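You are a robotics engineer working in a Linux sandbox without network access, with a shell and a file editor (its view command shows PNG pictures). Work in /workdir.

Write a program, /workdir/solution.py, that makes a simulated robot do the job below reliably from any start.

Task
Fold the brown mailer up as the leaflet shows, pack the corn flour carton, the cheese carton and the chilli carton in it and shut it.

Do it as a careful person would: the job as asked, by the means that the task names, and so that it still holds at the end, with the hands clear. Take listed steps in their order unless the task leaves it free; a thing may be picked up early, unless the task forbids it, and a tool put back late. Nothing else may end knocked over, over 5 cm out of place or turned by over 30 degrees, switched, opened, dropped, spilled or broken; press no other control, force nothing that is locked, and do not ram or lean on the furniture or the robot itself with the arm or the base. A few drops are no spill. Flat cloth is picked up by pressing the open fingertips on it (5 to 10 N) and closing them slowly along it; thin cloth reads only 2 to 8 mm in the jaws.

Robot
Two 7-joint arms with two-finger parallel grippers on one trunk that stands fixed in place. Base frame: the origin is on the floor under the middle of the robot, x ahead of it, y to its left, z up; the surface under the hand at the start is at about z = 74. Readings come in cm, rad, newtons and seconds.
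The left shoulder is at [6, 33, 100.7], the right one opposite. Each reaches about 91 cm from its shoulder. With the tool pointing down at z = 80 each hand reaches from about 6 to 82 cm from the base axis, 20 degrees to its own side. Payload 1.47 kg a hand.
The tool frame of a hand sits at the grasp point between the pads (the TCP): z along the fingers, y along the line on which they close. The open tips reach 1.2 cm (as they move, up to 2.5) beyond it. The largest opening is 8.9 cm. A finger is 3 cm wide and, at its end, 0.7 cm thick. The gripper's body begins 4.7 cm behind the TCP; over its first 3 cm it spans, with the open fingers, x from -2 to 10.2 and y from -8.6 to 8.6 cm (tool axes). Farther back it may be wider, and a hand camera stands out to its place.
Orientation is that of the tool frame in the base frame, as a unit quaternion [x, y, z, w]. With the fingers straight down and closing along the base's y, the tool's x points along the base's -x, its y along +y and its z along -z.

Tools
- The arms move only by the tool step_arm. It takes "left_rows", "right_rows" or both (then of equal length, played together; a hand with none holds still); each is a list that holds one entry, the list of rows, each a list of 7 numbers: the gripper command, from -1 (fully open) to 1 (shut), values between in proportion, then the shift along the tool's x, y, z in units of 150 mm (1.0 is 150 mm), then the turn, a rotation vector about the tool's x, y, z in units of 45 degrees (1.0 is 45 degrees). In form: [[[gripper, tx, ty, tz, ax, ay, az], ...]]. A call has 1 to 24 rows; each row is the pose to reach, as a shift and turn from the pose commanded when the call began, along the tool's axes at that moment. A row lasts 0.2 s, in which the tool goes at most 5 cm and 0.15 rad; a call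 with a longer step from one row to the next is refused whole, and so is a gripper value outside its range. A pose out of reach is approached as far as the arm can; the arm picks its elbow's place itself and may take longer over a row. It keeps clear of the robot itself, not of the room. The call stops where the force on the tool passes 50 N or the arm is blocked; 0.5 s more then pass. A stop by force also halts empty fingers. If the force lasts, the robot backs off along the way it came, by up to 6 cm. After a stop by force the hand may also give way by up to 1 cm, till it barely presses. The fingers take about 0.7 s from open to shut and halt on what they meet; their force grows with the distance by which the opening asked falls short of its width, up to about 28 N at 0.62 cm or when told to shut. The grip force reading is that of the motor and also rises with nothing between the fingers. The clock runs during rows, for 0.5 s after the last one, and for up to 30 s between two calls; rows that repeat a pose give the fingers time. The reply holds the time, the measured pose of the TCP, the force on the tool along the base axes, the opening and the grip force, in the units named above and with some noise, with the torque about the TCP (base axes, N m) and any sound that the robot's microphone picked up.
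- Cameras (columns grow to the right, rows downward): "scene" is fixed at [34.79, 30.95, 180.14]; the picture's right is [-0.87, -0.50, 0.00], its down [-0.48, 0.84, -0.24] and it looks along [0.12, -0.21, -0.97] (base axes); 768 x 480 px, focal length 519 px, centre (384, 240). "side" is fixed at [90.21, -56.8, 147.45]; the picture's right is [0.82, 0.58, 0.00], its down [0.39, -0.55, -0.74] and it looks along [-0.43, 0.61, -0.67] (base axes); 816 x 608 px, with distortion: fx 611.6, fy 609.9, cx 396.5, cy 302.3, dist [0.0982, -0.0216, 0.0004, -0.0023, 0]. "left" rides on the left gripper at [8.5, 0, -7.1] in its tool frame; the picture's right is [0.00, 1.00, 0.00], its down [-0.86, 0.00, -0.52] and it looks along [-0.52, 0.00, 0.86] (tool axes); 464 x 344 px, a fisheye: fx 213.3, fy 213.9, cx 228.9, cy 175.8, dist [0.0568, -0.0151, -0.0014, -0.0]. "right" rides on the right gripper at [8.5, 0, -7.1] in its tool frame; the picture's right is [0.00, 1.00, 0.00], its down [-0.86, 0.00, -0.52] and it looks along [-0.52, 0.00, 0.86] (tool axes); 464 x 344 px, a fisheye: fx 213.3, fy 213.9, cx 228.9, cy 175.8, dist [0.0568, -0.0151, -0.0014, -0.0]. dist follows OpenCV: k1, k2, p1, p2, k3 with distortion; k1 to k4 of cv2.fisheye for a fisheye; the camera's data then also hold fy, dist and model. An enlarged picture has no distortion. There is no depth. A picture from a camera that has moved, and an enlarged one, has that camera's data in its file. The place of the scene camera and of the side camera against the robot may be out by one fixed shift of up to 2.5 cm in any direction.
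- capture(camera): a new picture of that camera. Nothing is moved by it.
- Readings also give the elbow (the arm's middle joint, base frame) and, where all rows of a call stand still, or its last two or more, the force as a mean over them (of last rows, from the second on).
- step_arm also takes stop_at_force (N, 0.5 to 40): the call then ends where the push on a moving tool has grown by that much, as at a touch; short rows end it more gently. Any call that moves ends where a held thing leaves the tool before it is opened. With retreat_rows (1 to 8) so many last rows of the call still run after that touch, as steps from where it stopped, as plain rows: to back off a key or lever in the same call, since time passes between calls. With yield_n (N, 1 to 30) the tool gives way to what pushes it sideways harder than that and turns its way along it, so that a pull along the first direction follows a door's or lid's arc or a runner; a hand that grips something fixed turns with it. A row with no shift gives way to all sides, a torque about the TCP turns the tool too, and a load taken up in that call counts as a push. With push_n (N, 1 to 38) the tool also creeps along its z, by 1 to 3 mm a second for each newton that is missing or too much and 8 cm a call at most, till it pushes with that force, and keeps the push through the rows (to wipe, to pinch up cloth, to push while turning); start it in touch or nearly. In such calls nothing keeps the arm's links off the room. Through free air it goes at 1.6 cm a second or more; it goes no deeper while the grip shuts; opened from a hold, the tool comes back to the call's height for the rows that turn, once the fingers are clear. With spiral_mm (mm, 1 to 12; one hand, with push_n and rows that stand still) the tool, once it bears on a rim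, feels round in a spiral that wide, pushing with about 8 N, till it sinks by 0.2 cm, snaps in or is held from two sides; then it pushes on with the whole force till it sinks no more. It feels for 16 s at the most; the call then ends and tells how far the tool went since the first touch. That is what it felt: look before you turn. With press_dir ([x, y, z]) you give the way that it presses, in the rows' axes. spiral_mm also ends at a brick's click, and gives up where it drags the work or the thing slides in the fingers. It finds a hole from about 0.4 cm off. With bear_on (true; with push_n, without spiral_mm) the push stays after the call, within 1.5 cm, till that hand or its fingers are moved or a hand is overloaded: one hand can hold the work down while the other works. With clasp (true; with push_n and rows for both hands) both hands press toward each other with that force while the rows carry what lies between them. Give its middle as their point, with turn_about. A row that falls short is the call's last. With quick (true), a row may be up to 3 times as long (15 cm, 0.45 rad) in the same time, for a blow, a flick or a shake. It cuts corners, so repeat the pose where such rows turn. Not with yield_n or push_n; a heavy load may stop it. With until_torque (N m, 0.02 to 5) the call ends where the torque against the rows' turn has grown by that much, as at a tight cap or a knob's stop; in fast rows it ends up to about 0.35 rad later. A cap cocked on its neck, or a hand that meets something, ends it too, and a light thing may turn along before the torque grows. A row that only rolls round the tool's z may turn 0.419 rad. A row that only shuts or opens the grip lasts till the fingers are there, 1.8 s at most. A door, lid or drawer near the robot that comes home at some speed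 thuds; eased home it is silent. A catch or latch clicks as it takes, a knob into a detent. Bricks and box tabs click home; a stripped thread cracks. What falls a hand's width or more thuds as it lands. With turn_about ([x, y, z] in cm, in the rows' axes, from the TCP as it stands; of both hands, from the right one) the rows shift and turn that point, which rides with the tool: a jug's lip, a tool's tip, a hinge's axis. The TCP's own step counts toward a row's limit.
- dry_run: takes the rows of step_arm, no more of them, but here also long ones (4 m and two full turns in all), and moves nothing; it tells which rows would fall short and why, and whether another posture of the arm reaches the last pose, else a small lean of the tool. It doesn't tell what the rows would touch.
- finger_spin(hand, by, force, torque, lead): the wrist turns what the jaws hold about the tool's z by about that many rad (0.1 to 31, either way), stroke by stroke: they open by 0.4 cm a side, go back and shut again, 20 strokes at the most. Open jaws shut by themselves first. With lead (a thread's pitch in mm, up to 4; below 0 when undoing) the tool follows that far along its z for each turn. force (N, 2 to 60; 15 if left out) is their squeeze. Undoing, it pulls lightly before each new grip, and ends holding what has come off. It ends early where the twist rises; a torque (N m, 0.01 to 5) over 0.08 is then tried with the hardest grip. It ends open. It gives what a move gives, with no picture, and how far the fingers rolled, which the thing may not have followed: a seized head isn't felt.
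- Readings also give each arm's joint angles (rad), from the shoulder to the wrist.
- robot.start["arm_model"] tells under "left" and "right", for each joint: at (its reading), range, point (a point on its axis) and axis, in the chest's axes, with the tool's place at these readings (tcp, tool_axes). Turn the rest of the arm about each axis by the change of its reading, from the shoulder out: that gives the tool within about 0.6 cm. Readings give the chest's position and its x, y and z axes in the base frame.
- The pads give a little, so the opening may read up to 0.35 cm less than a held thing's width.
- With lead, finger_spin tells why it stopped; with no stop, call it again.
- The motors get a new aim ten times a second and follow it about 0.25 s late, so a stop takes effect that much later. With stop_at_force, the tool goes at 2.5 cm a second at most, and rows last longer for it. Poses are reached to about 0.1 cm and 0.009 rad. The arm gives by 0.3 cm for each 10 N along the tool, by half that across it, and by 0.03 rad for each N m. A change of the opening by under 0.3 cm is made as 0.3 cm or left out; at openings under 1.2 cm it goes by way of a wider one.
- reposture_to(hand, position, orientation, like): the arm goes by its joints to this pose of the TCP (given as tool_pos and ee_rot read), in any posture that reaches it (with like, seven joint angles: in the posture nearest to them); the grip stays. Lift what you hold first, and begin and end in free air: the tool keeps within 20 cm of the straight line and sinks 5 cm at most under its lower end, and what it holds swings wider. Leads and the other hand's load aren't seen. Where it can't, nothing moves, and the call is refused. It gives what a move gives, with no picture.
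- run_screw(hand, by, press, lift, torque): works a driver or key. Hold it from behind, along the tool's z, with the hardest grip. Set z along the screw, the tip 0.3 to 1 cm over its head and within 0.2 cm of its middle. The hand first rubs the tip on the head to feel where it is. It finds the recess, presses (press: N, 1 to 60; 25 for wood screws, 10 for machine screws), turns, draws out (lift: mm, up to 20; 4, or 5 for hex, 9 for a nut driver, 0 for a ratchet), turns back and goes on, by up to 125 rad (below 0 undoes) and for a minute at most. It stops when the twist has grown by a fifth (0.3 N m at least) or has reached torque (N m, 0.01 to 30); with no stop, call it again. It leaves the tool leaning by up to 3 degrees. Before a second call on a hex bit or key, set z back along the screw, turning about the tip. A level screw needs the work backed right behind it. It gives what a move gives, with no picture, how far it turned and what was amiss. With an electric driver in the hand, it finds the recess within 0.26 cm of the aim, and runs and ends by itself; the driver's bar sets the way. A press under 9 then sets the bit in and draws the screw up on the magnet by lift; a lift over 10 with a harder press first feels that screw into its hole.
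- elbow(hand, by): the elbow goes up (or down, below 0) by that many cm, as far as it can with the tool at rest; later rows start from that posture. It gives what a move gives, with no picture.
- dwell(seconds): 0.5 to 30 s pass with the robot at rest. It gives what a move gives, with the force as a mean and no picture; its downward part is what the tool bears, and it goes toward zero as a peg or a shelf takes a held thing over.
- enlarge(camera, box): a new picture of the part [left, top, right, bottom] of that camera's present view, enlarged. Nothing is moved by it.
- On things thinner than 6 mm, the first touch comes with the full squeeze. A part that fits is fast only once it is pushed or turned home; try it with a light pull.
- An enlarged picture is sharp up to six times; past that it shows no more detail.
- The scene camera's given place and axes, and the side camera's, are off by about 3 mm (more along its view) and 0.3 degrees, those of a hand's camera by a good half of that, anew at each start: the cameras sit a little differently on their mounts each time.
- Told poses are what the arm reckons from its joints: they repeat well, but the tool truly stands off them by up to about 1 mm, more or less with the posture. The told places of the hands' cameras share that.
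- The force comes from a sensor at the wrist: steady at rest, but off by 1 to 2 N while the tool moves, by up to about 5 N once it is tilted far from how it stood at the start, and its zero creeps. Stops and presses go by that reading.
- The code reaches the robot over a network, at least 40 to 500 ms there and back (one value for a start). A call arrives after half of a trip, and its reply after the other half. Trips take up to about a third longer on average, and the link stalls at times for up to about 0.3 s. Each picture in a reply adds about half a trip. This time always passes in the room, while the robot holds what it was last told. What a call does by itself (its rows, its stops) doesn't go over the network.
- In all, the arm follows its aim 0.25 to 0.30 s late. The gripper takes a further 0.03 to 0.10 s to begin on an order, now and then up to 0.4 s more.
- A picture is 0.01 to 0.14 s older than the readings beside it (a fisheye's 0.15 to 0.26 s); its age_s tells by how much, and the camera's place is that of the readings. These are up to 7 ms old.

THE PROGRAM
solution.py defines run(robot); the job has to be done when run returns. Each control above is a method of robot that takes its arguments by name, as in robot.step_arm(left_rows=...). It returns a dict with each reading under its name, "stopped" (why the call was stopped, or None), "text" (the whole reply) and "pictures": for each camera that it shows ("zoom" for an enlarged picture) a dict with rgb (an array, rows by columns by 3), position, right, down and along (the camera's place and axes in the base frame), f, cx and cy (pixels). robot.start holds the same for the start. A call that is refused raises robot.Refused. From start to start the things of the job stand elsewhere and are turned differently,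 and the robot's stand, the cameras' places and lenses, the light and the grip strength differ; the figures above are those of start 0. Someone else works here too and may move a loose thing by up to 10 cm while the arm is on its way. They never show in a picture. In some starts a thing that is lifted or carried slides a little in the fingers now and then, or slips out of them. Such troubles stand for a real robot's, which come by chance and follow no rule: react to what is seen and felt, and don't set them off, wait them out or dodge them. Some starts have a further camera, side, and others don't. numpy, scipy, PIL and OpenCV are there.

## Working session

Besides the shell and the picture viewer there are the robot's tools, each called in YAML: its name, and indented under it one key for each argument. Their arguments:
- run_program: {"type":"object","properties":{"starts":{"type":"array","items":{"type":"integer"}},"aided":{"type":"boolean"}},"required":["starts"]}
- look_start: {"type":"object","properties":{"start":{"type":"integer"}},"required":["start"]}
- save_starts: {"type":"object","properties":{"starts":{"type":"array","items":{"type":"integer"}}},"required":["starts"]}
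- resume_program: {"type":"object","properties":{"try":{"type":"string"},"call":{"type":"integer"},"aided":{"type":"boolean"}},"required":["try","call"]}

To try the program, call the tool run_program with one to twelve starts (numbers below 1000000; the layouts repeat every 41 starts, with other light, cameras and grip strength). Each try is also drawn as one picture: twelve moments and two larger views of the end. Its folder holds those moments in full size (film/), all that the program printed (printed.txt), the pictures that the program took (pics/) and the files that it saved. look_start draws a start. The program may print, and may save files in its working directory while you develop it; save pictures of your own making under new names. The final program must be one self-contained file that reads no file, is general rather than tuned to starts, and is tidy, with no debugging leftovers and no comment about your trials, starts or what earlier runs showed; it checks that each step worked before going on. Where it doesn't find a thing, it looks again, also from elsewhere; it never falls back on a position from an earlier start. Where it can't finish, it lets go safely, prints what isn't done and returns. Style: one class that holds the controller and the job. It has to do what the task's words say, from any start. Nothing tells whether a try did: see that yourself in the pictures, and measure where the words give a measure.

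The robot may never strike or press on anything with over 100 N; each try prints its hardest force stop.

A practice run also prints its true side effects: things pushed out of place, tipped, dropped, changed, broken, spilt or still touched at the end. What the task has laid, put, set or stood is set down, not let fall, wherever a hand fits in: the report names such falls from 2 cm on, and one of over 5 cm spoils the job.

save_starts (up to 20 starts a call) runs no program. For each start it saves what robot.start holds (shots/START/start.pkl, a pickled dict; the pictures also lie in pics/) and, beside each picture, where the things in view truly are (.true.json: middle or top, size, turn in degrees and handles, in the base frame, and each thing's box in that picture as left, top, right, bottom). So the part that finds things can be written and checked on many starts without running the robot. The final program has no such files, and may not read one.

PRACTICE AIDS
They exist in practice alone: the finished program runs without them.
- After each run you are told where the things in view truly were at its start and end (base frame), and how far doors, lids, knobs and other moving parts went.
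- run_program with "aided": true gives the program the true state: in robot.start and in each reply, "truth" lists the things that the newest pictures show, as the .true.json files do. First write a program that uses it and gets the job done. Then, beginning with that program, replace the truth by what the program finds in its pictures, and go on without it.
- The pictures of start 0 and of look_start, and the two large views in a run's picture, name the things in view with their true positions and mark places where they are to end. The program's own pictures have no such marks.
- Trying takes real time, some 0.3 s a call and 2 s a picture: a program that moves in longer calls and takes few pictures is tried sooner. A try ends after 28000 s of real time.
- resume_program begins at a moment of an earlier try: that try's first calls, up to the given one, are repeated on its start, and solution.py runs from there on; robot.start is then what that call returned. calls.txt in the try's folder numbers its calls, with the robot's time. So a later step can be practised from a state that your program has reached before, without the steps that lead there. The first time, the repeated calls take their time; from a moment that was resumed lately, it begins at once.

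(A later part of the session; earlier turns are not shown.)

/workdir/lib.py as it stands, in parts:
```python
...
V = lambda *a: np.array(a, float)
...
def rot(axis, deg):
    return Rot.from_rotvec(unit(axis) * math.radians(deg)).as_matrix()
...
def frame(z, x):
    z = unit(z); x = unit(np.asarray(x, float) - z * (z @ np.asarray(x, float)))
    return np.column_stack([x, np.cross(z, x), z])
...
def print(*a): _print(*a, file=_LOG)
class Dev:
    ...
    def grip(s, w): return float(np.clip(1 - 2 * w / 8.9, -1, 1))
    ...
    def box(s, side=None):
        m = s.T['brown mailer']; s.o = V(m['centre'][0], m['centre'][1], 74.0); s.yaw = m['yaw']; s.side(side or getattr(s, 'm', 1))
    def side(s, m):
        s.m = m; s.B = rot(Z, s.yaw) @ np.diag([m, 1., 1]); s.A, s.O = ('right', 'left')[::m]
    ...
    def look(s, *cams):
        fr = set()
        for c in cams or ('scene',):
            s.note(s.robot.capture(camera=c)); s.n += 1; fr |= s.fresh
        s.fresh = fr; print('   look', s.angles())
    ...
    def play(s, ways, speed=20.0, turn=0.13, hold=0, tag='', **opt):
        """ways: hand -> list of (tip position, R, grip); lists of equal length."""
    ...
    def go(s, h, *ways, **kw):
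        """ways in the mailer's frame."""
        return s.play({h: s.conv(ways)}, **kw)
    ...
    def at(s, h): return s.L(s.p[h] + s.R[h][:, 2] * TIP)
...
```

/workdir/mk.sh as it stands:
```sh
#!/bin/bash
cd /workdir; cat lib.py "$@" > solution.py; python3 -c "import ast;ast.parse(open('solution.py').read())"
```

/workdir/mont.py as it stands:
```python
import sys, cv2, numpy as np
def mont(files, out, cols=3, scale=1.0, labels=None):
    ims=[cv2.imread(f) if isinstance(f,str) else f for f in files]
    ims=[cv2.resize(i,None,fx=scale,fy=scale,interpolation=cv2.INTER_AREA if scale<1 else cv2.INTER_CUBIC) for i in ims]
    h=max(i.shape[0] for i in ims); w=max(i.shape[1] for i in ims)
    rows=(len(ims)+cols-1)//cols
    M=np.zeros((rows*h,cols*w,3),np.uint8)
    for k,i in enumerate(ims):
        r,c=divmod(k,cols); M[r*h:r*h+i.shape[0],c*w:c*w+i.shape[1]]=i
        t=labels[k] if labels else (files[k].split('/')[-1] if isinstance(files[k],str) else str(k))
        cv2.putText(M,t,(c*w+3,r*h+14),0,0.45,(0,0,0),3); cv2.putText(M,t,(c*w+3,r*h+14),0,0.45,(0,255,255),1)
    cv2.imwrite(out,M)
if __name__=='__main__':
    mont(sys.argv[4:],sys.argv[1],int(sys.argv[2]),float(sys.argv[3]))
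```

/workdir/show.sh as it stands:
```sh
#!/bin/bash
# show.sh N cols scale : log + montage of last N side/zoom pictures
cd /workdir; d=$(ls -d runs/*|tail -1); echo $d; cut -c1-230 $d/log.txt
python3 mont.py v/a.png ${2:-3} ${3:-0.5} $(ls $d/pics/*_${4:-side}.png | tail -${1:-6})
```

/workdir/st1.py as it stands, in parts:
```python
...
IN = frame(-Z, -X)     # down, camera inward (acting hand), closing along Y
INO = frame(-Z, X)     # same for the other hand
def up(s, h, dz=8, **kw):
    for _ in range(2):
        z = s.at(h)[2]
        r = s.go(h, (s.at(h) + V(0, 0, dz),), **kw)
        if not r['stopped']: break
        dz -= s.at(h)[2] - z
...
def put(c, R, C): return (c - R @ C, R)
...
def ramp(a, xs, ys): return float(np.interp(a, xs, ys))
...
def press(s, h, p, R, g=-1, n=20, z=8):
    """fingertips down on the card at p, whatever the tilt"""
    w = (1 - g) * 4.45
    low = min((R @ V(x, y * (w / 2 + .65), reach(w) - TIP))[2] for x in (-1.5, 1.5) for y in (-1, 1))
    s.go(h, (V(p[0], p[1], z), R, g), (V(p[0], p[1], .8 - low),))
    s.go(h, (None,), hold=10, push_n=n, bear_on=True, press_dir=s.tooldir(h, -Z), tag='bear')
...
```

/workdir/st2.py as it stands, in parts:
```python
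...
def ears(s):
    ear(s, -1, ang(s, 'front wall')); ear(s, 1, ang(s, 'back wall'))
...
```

View /workdir/v/a.png

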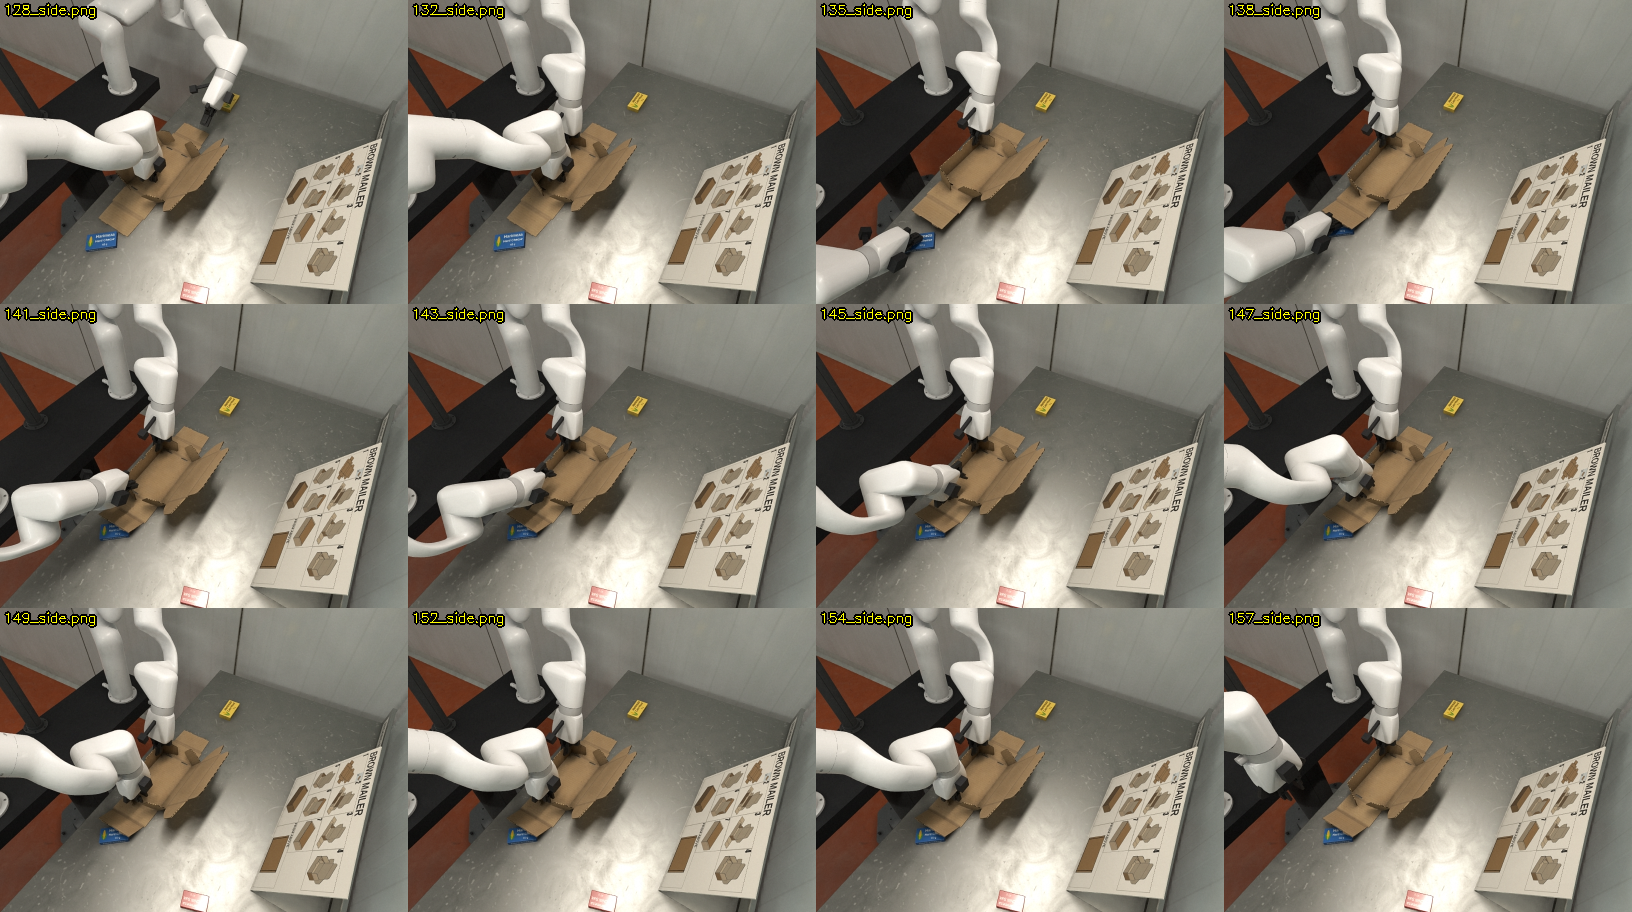

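```bash
cd /workdir
cat >> st2.py <<'E'
def back_over2(s, end=165):
    A, O = s.A, s.O
    s.go(O, (V(-20, -4, 14), INO))
    press(s, O, (-20.5, 0), rot(Y, -35) @ INO, n=22)
    s.go(A, (None, None, .5), hold=2); s.go(A, (s.at(A) + V(5, 0, 4),), (s.at(A) + V(9, 0, 4), None, 1)); s.look('side')
    def pose(a, k=0, off=0):
        R = rot(Y, 45 * (1 - k)) @ IN; m = rot(X, a) @ Z
        c = V(13.2 - 7 * k, 6.4, .15) + rot(X, a) @ V(0, 13 - 5 * k, -.15 - off)
        d = ramp(a, (70, 95), (2.5, 0))
        return (c - m * max(m @ R @ V(x, y, -d) for x in (-1.6, 1.6) for y in (-.65, .65)), R, 1)
    p = pose(40, 0, 1)[0]
    s.go(A, (p + V(8, 0, 4),), (p,))
    s.go(A, *[pose(a) for a in range(40, 131, 6)], speed=12, hold=1, tag='over'); s.look('side')
    s.go(A, *[pose(130 + 5 * k, k) for k in np.linspace(0, 1, 7)], speed=10, hold=1, tag='slide'); s.look('side')
    for a in (145, 155, end):
        s.go(A, pose(a - 5, 1), pose(a, 1), speed=6, hold=2, tag='over'); s.look('side')
    s.go(A, *[pose(a, 1) for a in np.linspace(end, 135, 5)], *[pose(130 + 5 * k, k) for k in np.linspace(1, 0, 7)], *[pose(a) for a in range(124, 75, -8)], speed=15)
    s.go(A, (s.at(A) + V(8, 0, 6),)); s.look('side')
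    up(s, O, 10); s.look('side'); s.box()
def carry(s, h, name, to, squeeze):
    t = s.T[name]; a = (t['yaw'] + 90) % 180 - 90; R = rot(Z, a) @ frame(-Z, -X); w = t['size'][1]
    p = V(*t['centre'][:2], 74.0)
    s.play({h: [(p + 12 * Z, R, s.grip(w + 2.5)), (p + .2 * Z, R, None)]})
    s.play({h: [(None, None, s.grip(w + .6))]}, hold=3)
    r = s.play({h: [(None, None, s.grip(w - squeeze))]}, hold=4, tag='grip'); print('  grip force', r[h + '_gripper_force'])
    q = V(*to, 74.0)
    r = s.play({h: [(p + 6 * Z, None, None), (q + 6 * Z, None, None), (q + .25 * Z, None, None)]}, tag='carried'); print('  grip force', r[h + '_gripper_force'])
    s.play({h: [(None, None, s.grip(w + 2.5))]}, hold=3); s.play({h: [(q + 14 * Z, None, None)]})
def front_over2(s, end=165):
    A, O = s.A, s.O
    s.go(A, (V(22, -6, 16), D), (V(9, -15, 10), D, 1))
    s.go(O, (V(-14, 0, 14), D)); press(s, O, (-5.5, 2.5), D, n=22, z=12)
    def pose(a, off=0):
        R = rot(X, ramp(a, (30, 100), (12, 0))) @ D
        c = V(7.3, -6.4, .15) + rot(-X, a) @ V(0, -ramp(a, (30, 70, 100, 130), (6.3, 6.0, 4.8, 5.4)) - off, -.15)
        return put(c, R, V(-1.55, 0, -ramp(a, (30, 70, 95), (2.2, 1.5, 0))))
    s.go(A, pose(28, 1.5))
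    for part in (range(30, 131, 6), (135, 140, 145), (150, 155), (160, end)):
        s.go(A, *[pose(a) for a in part], speed=6, hold=3, tag='front'); s.look('side')
    s.go(A, *[pose(a) for a in np.linspace(end, 75, 10)[1:]], (pose(70, 1)[0] + 4 * Z,), speed=10); s.look('side')
def ear(s, end, a, top=172):
    A = s.A; u = V(0, end * math.cos(math.radians(a)), math.sin(math.radians(a))); n = end * np.cross(X, u)
    H = V(10.5, end * 6.4, .15) + 2.8 * u
    def pose(q, off=0):
        R = rot(Z, -end * ramp(q, (70, 160), (0, 35))) @ rot(Y, 50) @ D
        c, k = math.cos(math.radians(q)), math.sin(math.radians(q)); m = c * n - k * X
        return (H + 4.2 * (c * X + k * n) - m * (.15 + off + 1.6 * abs(m @ R[:, 0]) + .65 * abs(m @ R[:, 1])), R, 1)
    p, R, _ = pose(-10, 1.5)
    s.go(A, (p + V(7, 0, 8), R, 1), (p + V(4, 0, 3),), (p,))
    s.go(A, *[pose(q) for q in np.linspace(-10, top, 17)], speed=10, hold=1, tag='ear'); s.look('side')
    s.go(A, *[pose(q) for q in np.linspace(top, 70, 7)[1:]], (pose(70)[0] + V(6, 0, 5),), speed=15); s.look('side')
E
cat > e3.py <<'E'
def run(robot):
    s = Dev(robot); s.look('scene', 'side'); s.box(1)
    back_over2(s)
    s.look('scene'); carry(s, 'right', 'cheese carton', (48, -45), .3)
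    front_over2(s); s.look('scene')
    ears(s)
E
./mk.sh st1.py st2.py e3.py
```

```text
(no output)
```

resume_program:
  try: "029_start6"
  call: 46
  aided: true

```text
start 6: the program ran to its end; ended at 171 s after 58 calls; force stops 1, the hardest at 66 N; side effects: tb box left side is still touched; picture: runs/032_start6/film.png
truly, at the start (base frame, cm): brown mailer middle [51.4, 10.6, 74.1], turned -93.0 degrees; corn flour carton middle [52.4, 47.3, 75.0], turned 92.0 degrees; brown mailer inside top [51.8, 10.6, 74.3], turned -93.0 degrees; cheese carton middle [47.2, -25.0, 74.9], turned 36.0 degrees; chilli carton middle [69.6, -19.0, 74.9], turned -163.0 degrees; brown mailer right inner wall middle [50.3, -10.6, 74.1], turned to 0.0 degrees (shut 90.0, open 0.0); brown mailer right wall top middle [50.5, -7.1, 74.1], turned to 0.0 degrees (shut 90.0, open 0.0); brown mailer left front ear middle [42.6, 24.4, 74.1], turned to -0.0 degrees (shut 90.0, open 0.0); brown mailer right outer wall middle [50.7, -3.5, 74.1], turned to 0.0 degrees (shut 90.0, open 0.0); brown mailer right back ear middle [60.2, -3.3, 74.1], turned to 0.0 degrees (shut 90.0, open 0.0); brown mailer left outer wall middle [52.2, 24.7, 74.1], turned to 0.0 degrees (shut 90.0, open 0.0); brown mailer left wall top middle [52.4, 28.2, 74.1], turned to 0.0 degrees (shut 90.0, open 0.0); brown mailer left inner wall middle [52.6, 31.8, 74.1], turned to 0.0 degrees (shut 90.0, open 0.0); brown mailer front wall middle [41.8, 11.1, 74.1], turned to 0.0 degrees (shut 90.0, open 0.0); brown mailer right front ear middle [41.2, -2.3, 74.1], turned to -0.0 degrees (shut 90.0, open 0.0); brown mailer right lid wing middle [70.0, -2.6, 74.1], turned to 0.0 degrees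 (shut 90.0, open 0.0)
truly, at the end (base frame, cm): brown mailer middle [50.1, -1.3, 74.2], turned -90.0 degrees; corn flour carton middle [52.4, 47.3, 75.0], turned 92.0 degrees; brown mailer inside top [50.5, -1.3, 74.3], turned -90.0 degrees; cheese carton middle [47.8, -40.6, 74.9], turned 38.0 degrees; chilli carton middle [77.6, -24.1, 74.9], turned -162.0 degrees; brown mailer left outer wall middle [50.1, 12.8, 74.1], turned to -0.0 degrees (shut 90.0, open 0.0); brown mailer left wall top middle [50.1, 16.4, 74.1], turned to 0.1 degrees (shut 90.0, open 0.0); brown mailer left front ear middle [42.6, 12.1, 77.1], turned to -10.5 degrees (shut 90.0, open 0.0); brown mailer right lid wing middle [62.8, -13.4, 82.2], turned to 1.4 degrees (shut 90.0, open 0.0); brown mailer left back ear middle [59.6, 12.1, 74.9], turned to -1.0 degrees (shut 90.0, open 0.0); brown mailer right back ear middle [59.5, -14.6, 74.9], turned to -1.0 degrees (shut 90.0, open 0.0); brown mailer left inner wall middle [50.1, 19.9, 74.2], turned to 0.2 degrees (shut 90.0, open 0.0); brown mailer right wall top middle [50.1, -19.0, 74.2], turned to 0.9 degrees (shut 90.0, open 0.0); brown mailer right outer wall middle [50.1, -15.4, 74.2], turned to -0.0 degrees (shut 90.0, open 0.0); brown mailer right inner wall middle [50.1, -22.5, 74.3], turned to 1.0 degrees (shut 90.0, open 0.0); brown mailer front wall middle [43.1, -1.3, 77.3], turned to 79.1 degrees (shut 90.0, open 0.0)
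truly, parts that move: brown mailer right inner wall turns from 90 (shut) to 0 (open) degrees: 0 at the start, 0 to 1.3 on the way, 1 at the end; brown mailer right wall top turns from 90 (shut) to 0 (open) degrees: 0 at the start, 0 to 1.2 on the way, 0.9 at the end; brown mailer left front ear turns from 90 (shut) to 0 (open) degrees: -0 at the start, -27.9 to 0.2 on the way, -10.5 at the end; brown mailer right outer wall turns from 90 (shut) to 0 (open) degrees: 0 at the start, 0 to 0.7 on the way, -0 at the end; brown mailer right back ear turns from 90 (shut) to 0 (open) degrees: 0 at the start, -27.5 to 0 on the way, -1 at the end; brown mailer left outer wall turns from 90 (shut) to 0 (open) degrees: 0 at the start, -0.5 to 0.6 on the way, -0 at the end; brown mailer left wall top turns from 90 (shut) to 0 (open) degrees: 0 at the start, -0.2 to 0.2 on the way, 0.1 at the end; brown mailer left inner wall turns from 90 (shut) to 0 (open) degrees: 0 at the start, 0 to 0.4 on the way, 0.2 at the end
```

```bash
cd /workdir; ./show.sh 18 6 0.36
```

```text
runs/032_start6
   look M[46.5, 3.4, 74.2] y-92.0 t1 BW=81 LOW=0 L=7 RIW=1 RLW=-1 ROW=1 RWT=1
#5 bear t=87.3 l:[-20.46   0.07   0.01] F[ 0.4 -7.1 21.9] w8.91 r:[11.52  7.59 14.04] F[-0.2 -0.1 -1.3] w0.33   
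   look M[46.5, 3.4, 74.2] y-92.0 t0 LOW=-0 RIW=1 RLW=1 ROW=0 RWT=1
#10 over t=96.6 l:[-20.46   0.1    0.01] F[-0.5 -6.  21.8] w8.91 r:[13.23 -0.89 10.81] F[-0.2  1.   0.4]   
   look M[46.4, 3.4, 74.2] y-92.0 t0 LBE=-1 RIW=1 RLW=10 RWT=1
#12 slide t=100.1 l:[-20.46   0.1    0.01] F[-0.4 -5.8 21.7] w8.91 r:[6.16 1.3  6.16] F[0.1 1.  1. ]   
   look M[46.4, 3.4, 74.2] y-92.0 t0 BW=133 LBE=-1 L=4 RLW=2
#14 over t=101.6 l:[-20.46   0.1    0.01] F[-0.4 -5.9 21.6] w8.91 r:[6.16 0.51 5.34] F[-0.8  4.2  4.1]   
   look M[46.4, 3.4, 74.2] y-92.0 t0 BW=139 LBE=-6 L=7 RBE=-6 RLW=2
#16 over t=103.1 l:[-20.46   0.1    0.01] F[-0.4 -5.3 21. ] w8.91 r:[ 6.18 -0.07  4.47] F[ 2.5  4.3 13.5]   
   look M[46.4, 3.4, 74.1] y-92.0 t0 BW=145 FW=27 LBE=-16 L=15 RBE=-16 RLW=2
  !! short right [45.04 -2.75 79.03] [45.76, -2.74, 80.02]
#18 over t=104.6 l:[-20.46   0.1    0.01] F[-0.6 -5.2 21.1] w8.91 r:[ 6.16 -0.47  3.52] F[ 5.4  2.5 20.9]   
   look M[46.4, 3.4, 74.1] y-92.0 t0 BW=149 FW=22 LBE=-28 L=34 RBE=-28 RLW=2
  !! short right [ 54.72 -11.86  88.74] [54.25, -11.77, 87.4]
   look M[46.4, 3.4, 74.2] y-92.0 t0 BW=87 LBE=-13 RBE=-13 RIW=1 RLW=2 RWT=1
   look M[46.4, 3.4, 74.1] y-92.0 t0 LBE=-13 L=15 RBE=-13 RIW=1 RLW=2 RWT=1
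   look M[46.4, 3.4, 74.1] y-92.0 t0 LBE=-13 L=15 RBE=-13 RIW=1 RLW=2 RWT=1
#29 grip t=122.2 l:[-20.56   0.01   9.12] F[-0.6  0.2 -0.2] w8.89 r:[29.06  1.27  0.17] F[-0.2  0.1 -0.2] w4.49   
  grip force 17.7
  !! short right [ 48.   -45.    76.75] [47.64, -40.35, 82.45]
#30 carried t=124.3 l:[-20.54   0.03   9.12] F[-0.6 -0.  -0.4] w8.89 r:[43.68  2.77  5.95] F[ 0.3 -0.1 -1. ] w4.49  ['right hand out of reach, approached as far as the arm can: row 6 (row 6: joint 7 at its end (1 is at the shoulde
  grip force 18.3
  !! short right [ 48.  -45.   90.5] [47.64, -40.49, 82.75]
#32  t=126.9 l:[-20.52   0.03   9.12] F[-0.7  0.2 -0.3] w8.89 r:[43.82  2.78  6.25] F[-0.3  0.2 -0.3] w7.04  ['right hand out of reach, approached as far as the arm can: row 1 (row 1: joint 7 at its end (1 is at the shoulder); sho
#36 bear t=137.8 l:[-5.29  2.77 -0.99] F[-4.2 -8.3 22.1] w8.91 r:[  8.9  -14.85  10.04] F[-0.2 -0.   0. ]   
#38 front t=143.8 l:[-5.22  2.99 -1.  ] F[-1.7 -3.  21.1] w8.91 r:[ 7.26 -4.91  4.7 ] F[ 0.9 -3.7  2.3]   
   look M[47.9, -1.8, 74.1] y-98.0 t0 FW=110 L=129 TF=-15
#40 front t=145.7 l:[-5.22  2.99 -1.  ] F[-1.8 -3.1 21.2] w8.91 r:[ 7.22 -3.48  3.64] F[ 1.2 -2.   3.4]   
   look M[47.9, -1.8, 74.1] y-98.0 t0 FW=132 L=129 TF=-15
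#42 front t=147.4 l:[-5.22  2.99 -1.  ] F[-1.7 -2.9 21.1] w8.91 r:[ 7.24 -2.98  3.15] F[ 2.4 -3.   8.6]   
   look M[47.9, -1.8, 74.1] y-98.0 t0 FW=140 LFE=-10 L=129 RFE=-10 TF=-15
#44 front t=149.2 l:[-5.22  2.99 -1.  ] F[-1.9 -3.7 21.5] w8.91 r:[ 7.27 -2.63  2.65] F[ 6.4 -5.3 17. ]   
   look M[47.9, -1.8, 74.1] y-98.0 t0 FW=147 LFE=-28 L=129 RFE=-28 TF=-15
   look M[47.9, -1.8, 74.2] y-98.0 t0 FW=80 LFE=-10 L=129 RFE=-10 TF=-15
   look M[47.9, -1.8, 74.2] y-98.0 t0 FW=80 LFE=-10 L=129 RFE=-10 TF=-15
#50 ear t=159.5 l:[-5.5   3.39 -1.11] F[-5.3  1.3 20.5] w9.04 r:[ 6.43 -4.56  3.4 ] F[ 1.3 -1.2  2.5]   
   look M[49.7, -1.7, 74.1] y-92.0 t0 FW=136 LFE=-11 L=130 RFE=-6 TF=-12
   look M[49.7, -1.9, 74.1] y-92.0 t0 FW=81 LFE=-10 RIW=1 RWT=1
#54  t=164.4 l:[-5.55  3.39 -1.03] F[-0.9 -1.6  3.8] w9.0 r:[16.61 10.48  0.79] F[-0.6  0.7  1.5] stopped in row 8 (right hand): the force on the tool passed its limit at 66 ['stops so far: 1, the hardest at 66 N'] 
#55 ear t=168.8 l:[-5.56  3.42 -0.99] F[-1.7 -2.3  6.4] w8.95 r:[6.54 9.18 1.3 ] F[-0.1 -0.4 -0.5]  ['stops so far: 1, the hardest at 66 N'] 
   look M[50.1, -1.3, 74.2] y-90.0 t0 BW=15 FW=79 LBE=-1 LFE=-10 L=74 RBE=-1 RLW=1
#57  t=171.3 l:[-5.56  3.43 -0.99] F[-1.9 -2.4  6.8] w8.95 r:[18.71  9.2   8.77] F[-0.4 -0.3 -0.6]  ['stops so far: 1, the hardest at 66 N'] 
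   look M[50.1, -1.3, 74.2] y-90.0 t0 FW=79 LBE=-1 LFE=-10 RBE=-1 RIW=1 RLW=1 RWT=1
```

View /workdir/v/a.png

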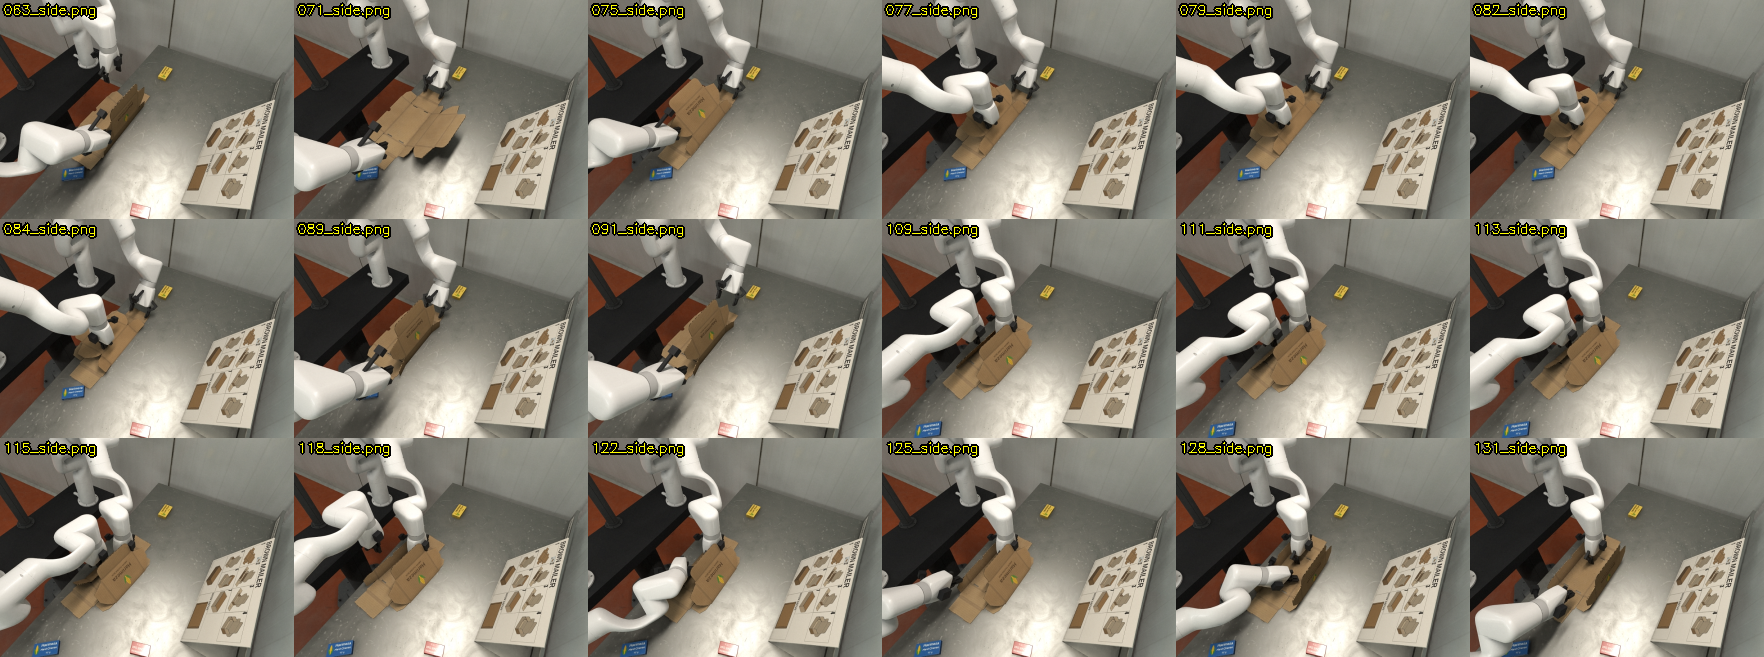

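```bash
cd /workdir; ls runs | tail -3; cat runs/032_start6/calls.txt | sed -n '46,80p' | tr '\n' ';'
```

```text
030_start6
031_start6
032_start6
46 79.2 s capture;47 79.3 s capture;48 79.5 s capture;49 82.5 s step_arm;50 84.5 s step_arm;51 87.3 s step_arm;52 89.1 s step_arm;53 90.5 s step_arm;54 90.5 s capture;55 92.6 s step_arm;56 96.6 s step_arm;57 96.6 s capture;58 100.1 s step_arm;59 100.1 s capture;60 101.6 s step_arm;61 101.6 s capture;62 103.1 s step_arm;63 103.2 s capture;64 104.6 s step_arm;65 104.7 s capture;66 110.1 s step_arm;67 110.9 s step_arm;68 112.1 s step_arm;69 112.2 s capture;70 113.4 s step_arm;71 113.5 s capture;72 113.6 s capture;73 118.6 s step_arm;74 120.2 s step_arm;75 122.2 s step_arm;76 124.3 s step_arm;77 126.1 s step_arm;78 126.9 s step_arm;79 129.9 s step_arm;80 133.1 s step_arm;
```

```bash
cd /workdir
python3 - <<'E'
import re
s=open('/workdir/st2.py').read()
a=s.index('def back_over2'); b=s.index('def carry'); c=s.index('def front_over2'); d=s.index('def ear(s, end, a, top=172)')
new_back='''HB = rot(X, 5) @ D
def hold_base(s, x=-5, y=.6):
    s.go(s.O, (V(x - 3, y - 2, 16), HB, 1)); press(s, s.O, (x, y), HB, 1, n=22, z=12)
def back_over2(s):
    A, O = s.A, s.O
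    s.go(O, (s.at(O) + V(0, -1, 12),), (V(-20, -2, 16), INO, -1))
    press(s, O, (-20.5, 0), rot(Y, -35) @ INO, n=22)
    def pose(a, k=0, off=0):
        R = rot(X, -15 * k) @ rot(Y, 45 * (1 - k)) @ IN; m = rot(X, a) @ Z
        c = V(13.2 - 7 * k, 6.4, .15) + rot(X, a) @ V(0, 13 - 7.5 * k, -.15 - off)
        d = ramp(a, (70, 95), (2.5, 0))
        return (c - m * max(m @ R @ V(x, y, -d) for x in (-1.6, 1.6) for y in (-.65, .65)), R, 1)
    p, R, _ = pose(36, 0, 1)
    s.go(A, (V(22, 0, 16), R), (p + V(8, 0, 4),), (p,))
    s.go(A, *[pose(a) for a in range(36, 121, 6)], speed=12, hold=1, tag='over'); s.look('side')
    s.go(A, *[pose(120 + 5 * k, k) for k in np.linspace(0, 1, 7)], speed=10, hold=1, tag='slide'); s.look('side')
    s.go(A, *[pose(a, 1) for a in range(130, 171, 4)], speed=6, stop_at_force=11, tag='over'); s.look('side')
    s.go(A, pose(135, 1), *[pose(120 + 5 * k, k) for k in np.linspace(1, 0, 7)], *[pose(a) for a in range(112, 70, -8)], speed=15)
    s.go(A, (s.at(A) + V(8, 0, 6),)); s.look('side', 'scene')
def front_over2(s):
    A, O = s.A, s.O
    s.go(A, (V(22, -6, 16), D), (V(9, -15, 10), D, 1))
    def pose(a, off=0):
        R = rot(X, ramp(a, (30, 100), (12, 0))) @ D
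        c = V(7.3, -6.4, .15) + rot(-X, a) @ V(0, -ramp(a, (30, 70, 100, 130), (6.3, 6.0, 4.8, 5.4)) - off, -.15)
        return put(c, R, V(-1.55, 0, -ramp(a, (30, 70, 95), (2.2, 1.5, 0))))
    s.go(A, pose(28, 1.5))
    s.go(A, *[pose(a) for a in range(30, 133, 6)], speed=6, hold=1, tag='front')
    s.go(A, *[pose(a) for a in range(136, 177, 4)], speed=6, stop_at_force=11, tag='front'); s.look('side')
    s.go(A, *[pose(a) for a in np.linspace(140, 75, 8)], (pose(70, 1)[0] + 4 * Z,), speed=10); s.look('side')
'''
carry=s[b:c].replace("a = (t['yaw'] + 90) % 180 - 90;","a = -((-t['yaw'] + 10) % 180 - 10) if h == 'right' else (t['yaw'] + 10) % 180 - 10;")
open('/workdir/st2.py','w').write(s[:a]+new_back+carry+s[d:])
E
cat > e3.py <<'E'
def run(robot):
    s = Dev(robot); s.look('scene', 'side'); s.box(1); A = s.A
    hold_base(s)
    s.go(A, (None, None, .5), hold=2); s.go(A, (s.at(A) + V(5, 0, 4),), (s.at(A) + V(9, 0, 4), None, 1)); s.look('scene')
    carry(s, 'right', 'cheese carton', (48, -45), .3)
    front_over2(s); back_over2(s)
E
./mk.sh st1.py st2.py e3.py
```

```text
(no output)
```

resume_program:
  try: "029_start6"
  call: 46
  aided: true

```text
start 6: the program ran to its end; ended at 146 s after 35 calls; force stops 0; side effects: tb box left inner is still touched; picture: runs/033_start6/film.png
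truly, at the start (base frame, cm): brown mailer middle [51.4, 10.6, 74.1], turned -93.0 degrees; corn flour carton middle [52.4, 47.3, 75.0], turned 92.0 degrees; brown mailer inside top [51.8, 10.6, 74.3], turned -93.0 degrees; cheese carton middle [47.2, -25.0, 74.9], turned 36.0 degrees; chilli carton middle [69.6, -19.0, 74.9], turned -163.0 degrees; brown mailer right inner wall middle [50.3, -10.6, 74.1], turned to 0.0 degrees (shut 90.0, open 0.0); brown mailer right wall top middle [50.5, -7.1, 74.1], turned to 0.0 degrees (shut 90.0, open 0.0); brown mailer left front ear middle [42.6, 24.4, 74.1], turned to -0.0 degrees (shut 90.0, open 0.0); brown mailer right outer wall middle [50.7, -3.5, 74.1], turned to 0.0 degrees (shut 90.0, open 0.0); brown mailer right back ear middle [60.2, -3.3, 74.1], turned to 0.0 degrees (shut 90.0, open 0.0); brown mailer left outer wall middle [52.2, 24.7, 74.1], turned to 0.0 degrees (shut 90.0, open 0.0); brown mailer left wall top middle [52.4, 28.2, 74.1], turned to 0.0 degrees (shut 90.0, open 0.0); brown mailer left inner wall middle [52.6, 31.8, 74.1], turned to 0.0 degrees (shut 90.0, open 0.0); brown mailer front wall middle [41.8, 11.1, 74.1], turned to 0.0 degrees (shut 90.0, open 0.0); brown mailer right front ear middle [41.2, -2.3, 74.1], turned to -0.0 degrees (shut 90.0, open 0.0); brown mailer right lid wing middle [70.0, -2.6, 74.1], turned to 0.0 degrees (shut 90.0, open 0.0)
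truly, at the end (base frame, cm): brown mailer middle [47.0, 3.2, 74.2], turned -90.0 degrees; corn flour carton middle [52.4, 47.3, 75.0], turned 92.0 degrees; brown mailer inside top [47.4, 3.2, 74.3], turned -90.0 degrees; cheese carton middle [47.9, -45.0, 74.9], turned 38.0 degrees; chilli carton middle [77.6, -24.1, 74.9], turned -162.0 degrees; brown mailer left inner wall middle [46.8, 24.4, 74.1], turned to 0.1 degrees (shut 90.0, open 0.0); brown mailer left wall top middle [46.8, 20.9, 74.1], turned to -0.1 degrees (shut 90.0, open 0.0); brown mailer left outer wall middle [46.8, 17.3, 74.2], turned to 0.0 degrees (shut 90.0, open 0.0); brown mailer left back ear middle [54.2, 16.6, 77.1], turned to -0.9 degrees (shut 90.0, open 0.0); brown mailer left front ear middle [39.4, 16.5, 77.1], turned to -1.0 degrees (shut 90.0, open 0.0); brown mailer right lid wing middle [56.7, -8.8, 86.6], turned to 11.3 degrees (shut 90.0, open 0.0); brown mailer left lid wing middle [56.9, 15.4, 86.5], turned to 0.0 degrees (shut 90.0, open 0.0); brown mailer right back ear middle [54.4, -10.1, 77.1], turned to -0.9 degrees (shut 90.0, open 0.0); brown mailer right inner wall middle [47.1, -18.0, 74.3], turned to 0.9 degrees (shut 90.0, open 0.0); brown mailer right wall top middle [47.1, -14.5, 74.2], turned to 0.8 degrees (shut 90.0, open 0.0); brown mailer back wall middle [54.3, 3.3, 77.3], turned to 72.9 degrees (shut 90.0, open 0.0)
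truly, parts that move: brown mailer right inner wall turns from 90 (shut) to 0 (open) degrees: 0 at the start, 0 to 1.3 on the way, 0.9 at the end; brown mailer right wall top turns from 90 (shut) to 0 (open) degrees: 0 at the start, 0 to 1.2 on the way, 0.8 at the end; brown mailer left front ear turns from 90 (shut) to 0 (open) degrees: -0 at the start, -5.6 to 0.2 on the way, -1 at the end; brown mailer right outer wall turns from 90 (shut) to 0 (open) degrees: 0 at the start, 0 to 0.7 on the way, 0 at the end; brown mailer right back ear turns from 90 (shut) to 0 (open) degrees: 0 at the start, -5.5 to 0 on the way, -0.9 at the end; brown mailer left outer wall turns from 90 (shut) to 0 (open) degrees: 0 at the start, 0 to 1.9 on the way, 0 at the end; brown mailer left wall top turns from 90 (shut) to 0 (open) degrees: 0 at the start, -0.1 to 3.4 on the way, -0.1 at the end; brown mailer left inner wall turns from 90 (shut) to 0 (open) degrees: 0 at the start, 0 to 2.8 on the way, 0.1 at the end
```

```bash
cd /workdir; ./show.sh 6 3 0.5
```

```text
runs/033_start6
   look M[46.5, 3.4, 74.2] y-92.0 t1 BW=81 LOW=0 L=7 RIW=1 RLW=-1 ROW=1 RWT=1
#5 bear t=85.4 l:[-4.95  0.81  0.28] F[-5.1 -6.2 22.1] r:[11.53  7.66 13.95] F[ 1.7  1.  -4.8] w0.33   
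   look M[46.8, 3.3, 74.1] y-91.0 t0 BW=39 FW=27 LOW=0 RLW=1 ROW=1
#11 grip t=95.3 l:[-4.92  0.84  0.28] F[-3.7 -5.2 21. ] r:[29.04  1.22  0.1 ] F[ 0.1 -1.4  3. ] w4.49   
  grip force 18.6
#12 carried t=97.7 l:[-4.92  0.84  0.28] F[-3.7 -5.3 21.9] r:[48.43  3.2   0.13] F[ 0.6 -0.2  0. ] w4.49   
  grip force 19.3
#17 front t=111.8 l:[-4.75  1.13  0.32] F[-1.4 -1.2 21.3] r:[ 7.13 -4.48  4.19] F[-1.2 -3.3  2.8]   
#18 front t=113.8 l:[-4.75  1.13  0.32] F[-1.1 -1.1 21.5] r:[ 7.09 -3.35  3.28] F[-0.4 -3.3  4.4] stopped in row 7 (right hand): the force on the tool changed by as much as   
   look M[47.4, 3.2, 74.1] y-89.0 t0 BW=39 FW=137 LFE=-6 RFE=-6 RIW=1 RWT=1
   look M[47.4, 3.2, 74.1] y-89.0 t0 BW=39 FW=71 LFE=-1 RFE=-1
  !! short left [45.2  23.46 92.5 ] [44.8, 23.66, 91.27]
#24 bear t=125.6 l:[-20.47   0.06   0.02] F[-0.4 -6.7 21.9] w8.91 r:[  7.51 -10.27   8.89] F[ 0.1  0.2 -0.4]   
#26 over t=134.8 l:[-20.46   0.09   0.01] F[-0.2 -5.9 21.8] w8.91 r:[13.48  1.14 11.9 ] F[ 1.5  2.3 -0.3]   
   look M[47.2, 3.4, 76.4] y-89.0 t8 LBE=-2 LFE=-1 LIW=3 LOW=2 LWT=3 RFE=-1 RIW=1 RLW=13 RWT=1
#28 slide t=138.2 l:[-20.46   0.1    0.01] F[-0.1 -5.7 21.5] w8.91 r:[6.46 3.76 4.78] F[0.5 0.9 1.3]   
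   look M[47.2, 3.2, 74.1] y-89.0 t0 BW=132 LBE=-1 LFE=-1 L=2 RLW=11
#30 over t=140.2 l:[-20.45   0.09   0.02] F[-0.4 -5.4 21.8] w8.91 r:[6.48 2.99 4.38] F[-0.3  3.2  1.7] stopped in row 6 (right hand): the force on the tool changed by as much as   
   look M[47.0, 3.2, 74.1] y-89.0 t0 BW=138 LBE=-6 LFE=-1 L=2 RBE=-6 RLW=11
   look M[47.0, 3.2, 74.2] y-90.0 t0 BW=73 LBE=-1 LFE=-1 RBE=-1 RIW=1 RLW=11 RWT=1
```

```bash
cd /workdir
cat >> st2.py <<'E'
def nudge_back(s, to=96):
    A = s.A; R = rot(Y, 50) @ IN
    def pose(a): return (V(11.2, 6.4, .15) + rot(X, a) @ V(0, 10, -.15) + V(0, .75, 0), R, 1)
    s.go(A, (pose(55)[0] + V(8, 0, 5), R, 1), pose(55))
    s.go(A, *[pose(a) for a in np.linspace(55, to, 6)], speed=10, hold=2, tag='nudge'); s.look('side')
    s.go(A, pose(80), pose(70), (pose(65)[0] + V(9, 0, 6),), speed=10); s.look('side')
E
cat > e3.py <<'E'
def run(robot):
    s = Dev(robot); s.look('scene', 'side'); s.box(-1)
    s.T['front wall'] = {'now': 71}; s.T['back wall'] = {'now': 73}
    s.go(s.A, (s.at(s.A) + V(2, 0, 12),), (V(24, -8, 16), D, 1))
    s.go(s.O, (V(-22, 2, 20),), (V(-18, -4, 18), D)); hold_base(s)
    ears(s)
    s.look('side'); s.box(1)
    s.go(s.A, (s.at(s.A) + V(0, -1, 12),), (V(24, -8, 16), D, 1))
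    s.go(s.O, (V(-18, -4, 18), D)); hold_base(s)
    ears(s); nudge_back(s)
E
./mk.sh st1.py st2.py e3.py; tail -1 runs/033_start6/calls.txt
```

```text
81 146.3 s capture
```

resume_program:
  try: "033_start6"
  call: 81
  aided: true

```text
start 6: the program ran to its end; ended at 223 s after 38 calls; force stops 1, the hardest at 50 N; side effects: tb box is still touched; picture: runs/034_start6/film.png
truly, at the start (base frame, cm): brown mailer middle [51.4, 10.6, 74.1], turned -93.0 degrees; corn flour carton middle [52.4, 47.3, 75.0], turned 92.0 degrees; brown mailer inside top [51.8, 10.6, 74.3], turned -93.0 degrees; cheese carton middle [47.2, -25.0, 74.9], turned 36.0 degrees; chilli carton middle [69.6, -19.0, 74.9], turned -163.0 degrees; brown mailer right inner wall middle [50.3, -10.6, 74.1], turned to 0.0 degrees (shut 90.0, open 0.0); brown mailer right wall top middle [50.5, -7.1, 74.1], turned to 0.0 degrees (shut 90.0, open 0.0); brown mailer left front ear middle [42.6, 24.4, 74.1], turned to -0.0 degrees (shut 90.0, open 0.0); brown mailer right outer wall middle [50.7, -3.5, 74.1], turned to 0.0 degrees (shut 90.0, open 0.0); brown mailer right back ear middle [60.2, -3.3, 74.1], turned to 0.0 degrees (shut 90.0, open 0.0); brown mailer left outer wall middle [52.2, 24.7, 74.1], turned to 0.0 degrees (shut 90.0, open 0.0); brown mailer left wall top middle [52.4, 28.2, 74.1], turned to 0.0 degrees (shut 90.0, open 0.0); brown mailer left inner wall middle [52.6, 31.8, 74.1], turned to 0.0 degrees (shut 90.0, open 0.0); brown mailer front wall middle [41.8, 11.1, 74.1], turned to 0.0 degrees (shut 90.0, open 0.0); brown mailer right front ear middle [41.2, -2.3, 74.1], turned to -0.0 degrees (shut 90.0, open 0.0); brown mailer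 right lid wing middle [70.0, -2.6, 74.1], turned to 0.0 degrees (shut 90.0, open 0.0)
truly, at the end (base frame, cm): brown mailer middle [47.4, 3.3, 74.1], turned -90.0 degrees; corn flour carton middle [52.4, 47.3, 75.0], turned 92.0 degrees; brown mailer inside top [47.8, 3.3, 74.3], turned -90.0 degrees; cheese carton middle [47.9, -45.0, 74.9], turned 38.0 degrees; chilli carton middle [77.6, -24.1, 74.9], turned -162.0 degrees; brown mailer left back ear middle [53.5, 14.2, 78.4], turned to 81.3 degrees (shut 90.0, open 0.0); brown mailer left front ear middle [41.6, 13.9, 78.3], turned to 89.6 degrees (shut 90.0, open 0.0); brown mailer back wall middle [55.8, 3.3, 76.7], turned to 51.5 degrees (shut 90.0, open 0.0); brown mailer left outer wall middle [47.4, 17.4, 74.2], turned to 0.0 degrees (shut 90.0, open 0.0); brown mailer front wall middle [39.2, 3.4, 76.8], turned to 56.1 degrees (shut 90.0, open 0.0); brown mailer right lid wing middle [61.5, -8.8, 84.4], turned to 7.0 degrees (shut 90.0, open 0.0); brown mailer left wall top middle [47.4, 21.0, 74.2], turned to -0.1 degrees (shut 90.0, open 0.0); brown mailer left inner wall middle [47.4, 24.6, 74.2], turned to 0.1 degrees (shut 90.0, open 0.0); brown mailer lid middle [61.7, 3.3, 84.1], turned to -0.5 degrees (shut 90.0, open 0.0); brown mailer right front ear middle [41.6, -7.1, 78.3], turned to 91.0 degrees (shut 90.0, open 0.0); brown mailer right back ear middle [53.4, -7.4, 78.4], turned to 85.2 degrees (shut 90.0, open 0.0)
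truly, parts that move: brown mailer right inner wall turns from 90 (shut) to 0 (open) degrees: 0 at the start, 0 to 1.3 on the way, 0.9 at the end; brown mailer right wall top turns from 90 (shut) to 0 (open) degrees: 0 at the start, 0 to 1.2 on the way, 0.7 at the end; brown mailer left front ear turns from 90 (shut) to 0 (open) degrees: -0 at the start, -5.6 to 171.9 on the way, 89.6 at the end; brown mailer right outer wall turns from 90 (shut) to 0 (open) degrees: 0 at the start, 0 to 0.7 on the way, 0 at the end; brown mailer right back ear turns from 90 (shut) to 0 (open) degrees: 0 at the start, -5.5 to 165.1 on the way, 85.2 at the end; brown mailer left outer wall turns from 90 (shut) to 0 (open) degrees: 0 at the start, 0 to 1.9 on the way, 0 at the end; brown mailer left wall top turns from 90 (shut) to 0 (open) degrees: 0 at the start, -0.1 to 3.4 on the way, -0.1 at the end; brown mailer left inner wall turns from 90 (shut) to 0 (open) degrees: 0 at the start, 0 to 2.8 on the way, 0.1 at the end
```

```bash
cd /workdir; ./show.sh 6 3 0.5
```

```text
runs/034_start6
   look M[47.0, 3.2, 74.2] y-89.0 t0 BW=73 LBE=-1 LFE=-1 RBE=-1 RIW=1 RLW=11 RWT=1
#7 bear t=161.7 l:[23.92 -8.24 15.12] F[-0.1 -0.1 -0.3] r:[-4.74  0.82  0.29] F[-4.6 -6.9 21.2]   
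#9 ear t=168.8 l:[ 6.46 -5.48  2.67] F[0.7 1.3 0.9] r:[-4.67  0.98  0.3 ] F[-3.2 -3.4 20.7]   
   look M[47.3, 3.4, 74.1] y-91.0 t0 BW=72 FW=59 LBE=-1 LFE=172 L=1 RBE=-1 RFE=-1 RWT=1
   look M[47.3, 3.4, 74.1] y-91.0 t0 BW=72 FW=59 LFE=90 L=1 RBE=-1 RFE=-1 RWT=1
#14 ear t=180.2 l:[6.61 5.46 2.53] F[ 0.4 -1.7 -0.3] r:[-4.66  0.99  0.29] F[-3.7 -4.1 22.9]   
   look M[47.3, 3.4, 74.1] y-91.0 t0 BW=55 FW=59 LBE=154 LFE=90 RBE=-1 RFE=-1 RWT=1
   look M[47.3, 3.4, 74.1] y-91.0 t0 BW=55 FW=59 LBE=81 RBE=-1 RFE=-1 RWT=1
   look M[47.3, 3.4, 74.1] y-91.0 t0 BW=55 FW=59 LBE=81 RBE=-1 RFE=-1 RWT=1
  !! short right [ 38.88 -20.46  92.5 ] [38.59, -20.53, 91.31]
#22  t=191.0 l:[-5.17  0.57  0.39] F[0.2 0.2 0.5] w0.55 r:[24.01 -8.21 14.86] F[-0.   0.1 -0.8] stopped in row 5 (left hand): the force on the tool passed its limit at 50  ['stops so far: 1, the hardest at 50 N'] 
#23 bear t=194.2 l:[-5.05  0.6   0.3 ] F[-4.7 -4.4 20.2] r:[24.01 -8.25 14.87] F[ 0.1  0.  -0.8]  ['stops so far: 1, the hardest at 50 N'] 
#24  t=197.0 l:[-5.05  0.61  0.29] F[-4.5 -6.2 22.4] r:[ 14.1  -11.19   0.54] F[ 0.1 -0.4 -0.5]  ['stops so far: 1, the hardest at 50 N'] 
#25 ear t=202.0 l:[-5.03  0.63  0.3 ] F[-5.  -4.9 22.4] r:[ 6.5  -6.46  3.43] F[-0.2  0.6  0.9]  ['stops so far: 1, the hardest at 50 N'] 
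   look M[47.3, 3.4, 74.1] y-90.0 t0 BW=55 FW=56 LBE=81 LFE=90 RBE=-1 RFE=170 RIW=1 RWT=1
#27  t=204.6 l:[-5.03  0.63  0.3 ] F[-4.9 -4.7 22.2] r:[19.06 -4.84  9.31] F[ 0.   0.  -0.3]  ['stops so far: 1, the hardest at 50 N'] 
   look M[47.3, 3.4, 74.1] y-90.0 t0 BW=55 FW=56 LBE=81 LFE=90 L=0 RFE=91 RIW=1 RWT=1
#29  t=207.1 l:[-5.02  0.63  0.3 ] F[-4.8 -4.6 21.6] r:[14.28 11.2   0.48] F[ 2.5 -0.6  4.2]  ['stops so far: 1, the hardest at 50 N'] 
#30 ear t=211.3 l:[-5.02  0.63  0.3 ] F[-4.7 -4.6 22.2] r:[6.53 6.54 3.35] F[ 0.2 -1.1  0.3]  ['stops so far: 1, the hardest at 50 N'] 
   look M[47.3, 3.4, 74.1] y-90.0 t0 BW=53 FW=56 LBE=81 LFE=90 RBE=165 RFE=91 RLW=11 RWT=1
#32  t=213.8 l:[-5.02  0.64  0.3 ] F[-5.1 -4.3 22.1] r:[18.98  4.98  9.42] F[ 0.  -0.5 -0.4]  ['stops so far: 1, the hardest at 50 N'] 
   look M[47.3, 3.4, 74.1] y-90.0 t0 BW=53 FW=56 LBE=81 LFE=90 RBE=85 RIW=1 RLW=11 RWT=1
#34  t=217.8 l:[-5.01  0.66  0.3 ] F[-4.2 -4.3 21.9] r:[11.25 12.98  8.13] F[ 0.1  0.  -0.2]  ['stops so far: 1, the hardest at 50 N'] 
#35 nudge t=219.9 l:[-5.01  0.66  0.3 ] F[-4.5 -4.2 22. ] r:[11.21  6.16 10.04] F[ 0.1 -0.1 -0.3]  ['stops so far: 1, the hardest at 50 N'] 
   look M[47.3, 3.3, 74.1] y-90.0 t0 BW=52 FW=56 LBE=81 LFE=90 RBE=85 RFE=91 RLW=7 RWT=1
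#37  t=222.5 l:[-5.    0.66  0.3 ] F[-4.6 -4.2 22.3] r:[20.27 11.48 15.12] F[-0.4 -0.3 -0.4]  ['stops so far: 1, the hardest at 50 N'] 
   look M[47.4, 3.3, 74.1] y-90.0 t0 BW=52 FW=56 LBE=81 LFE=90 L=-0 RBE=85 RFE=91 RLW=7
```

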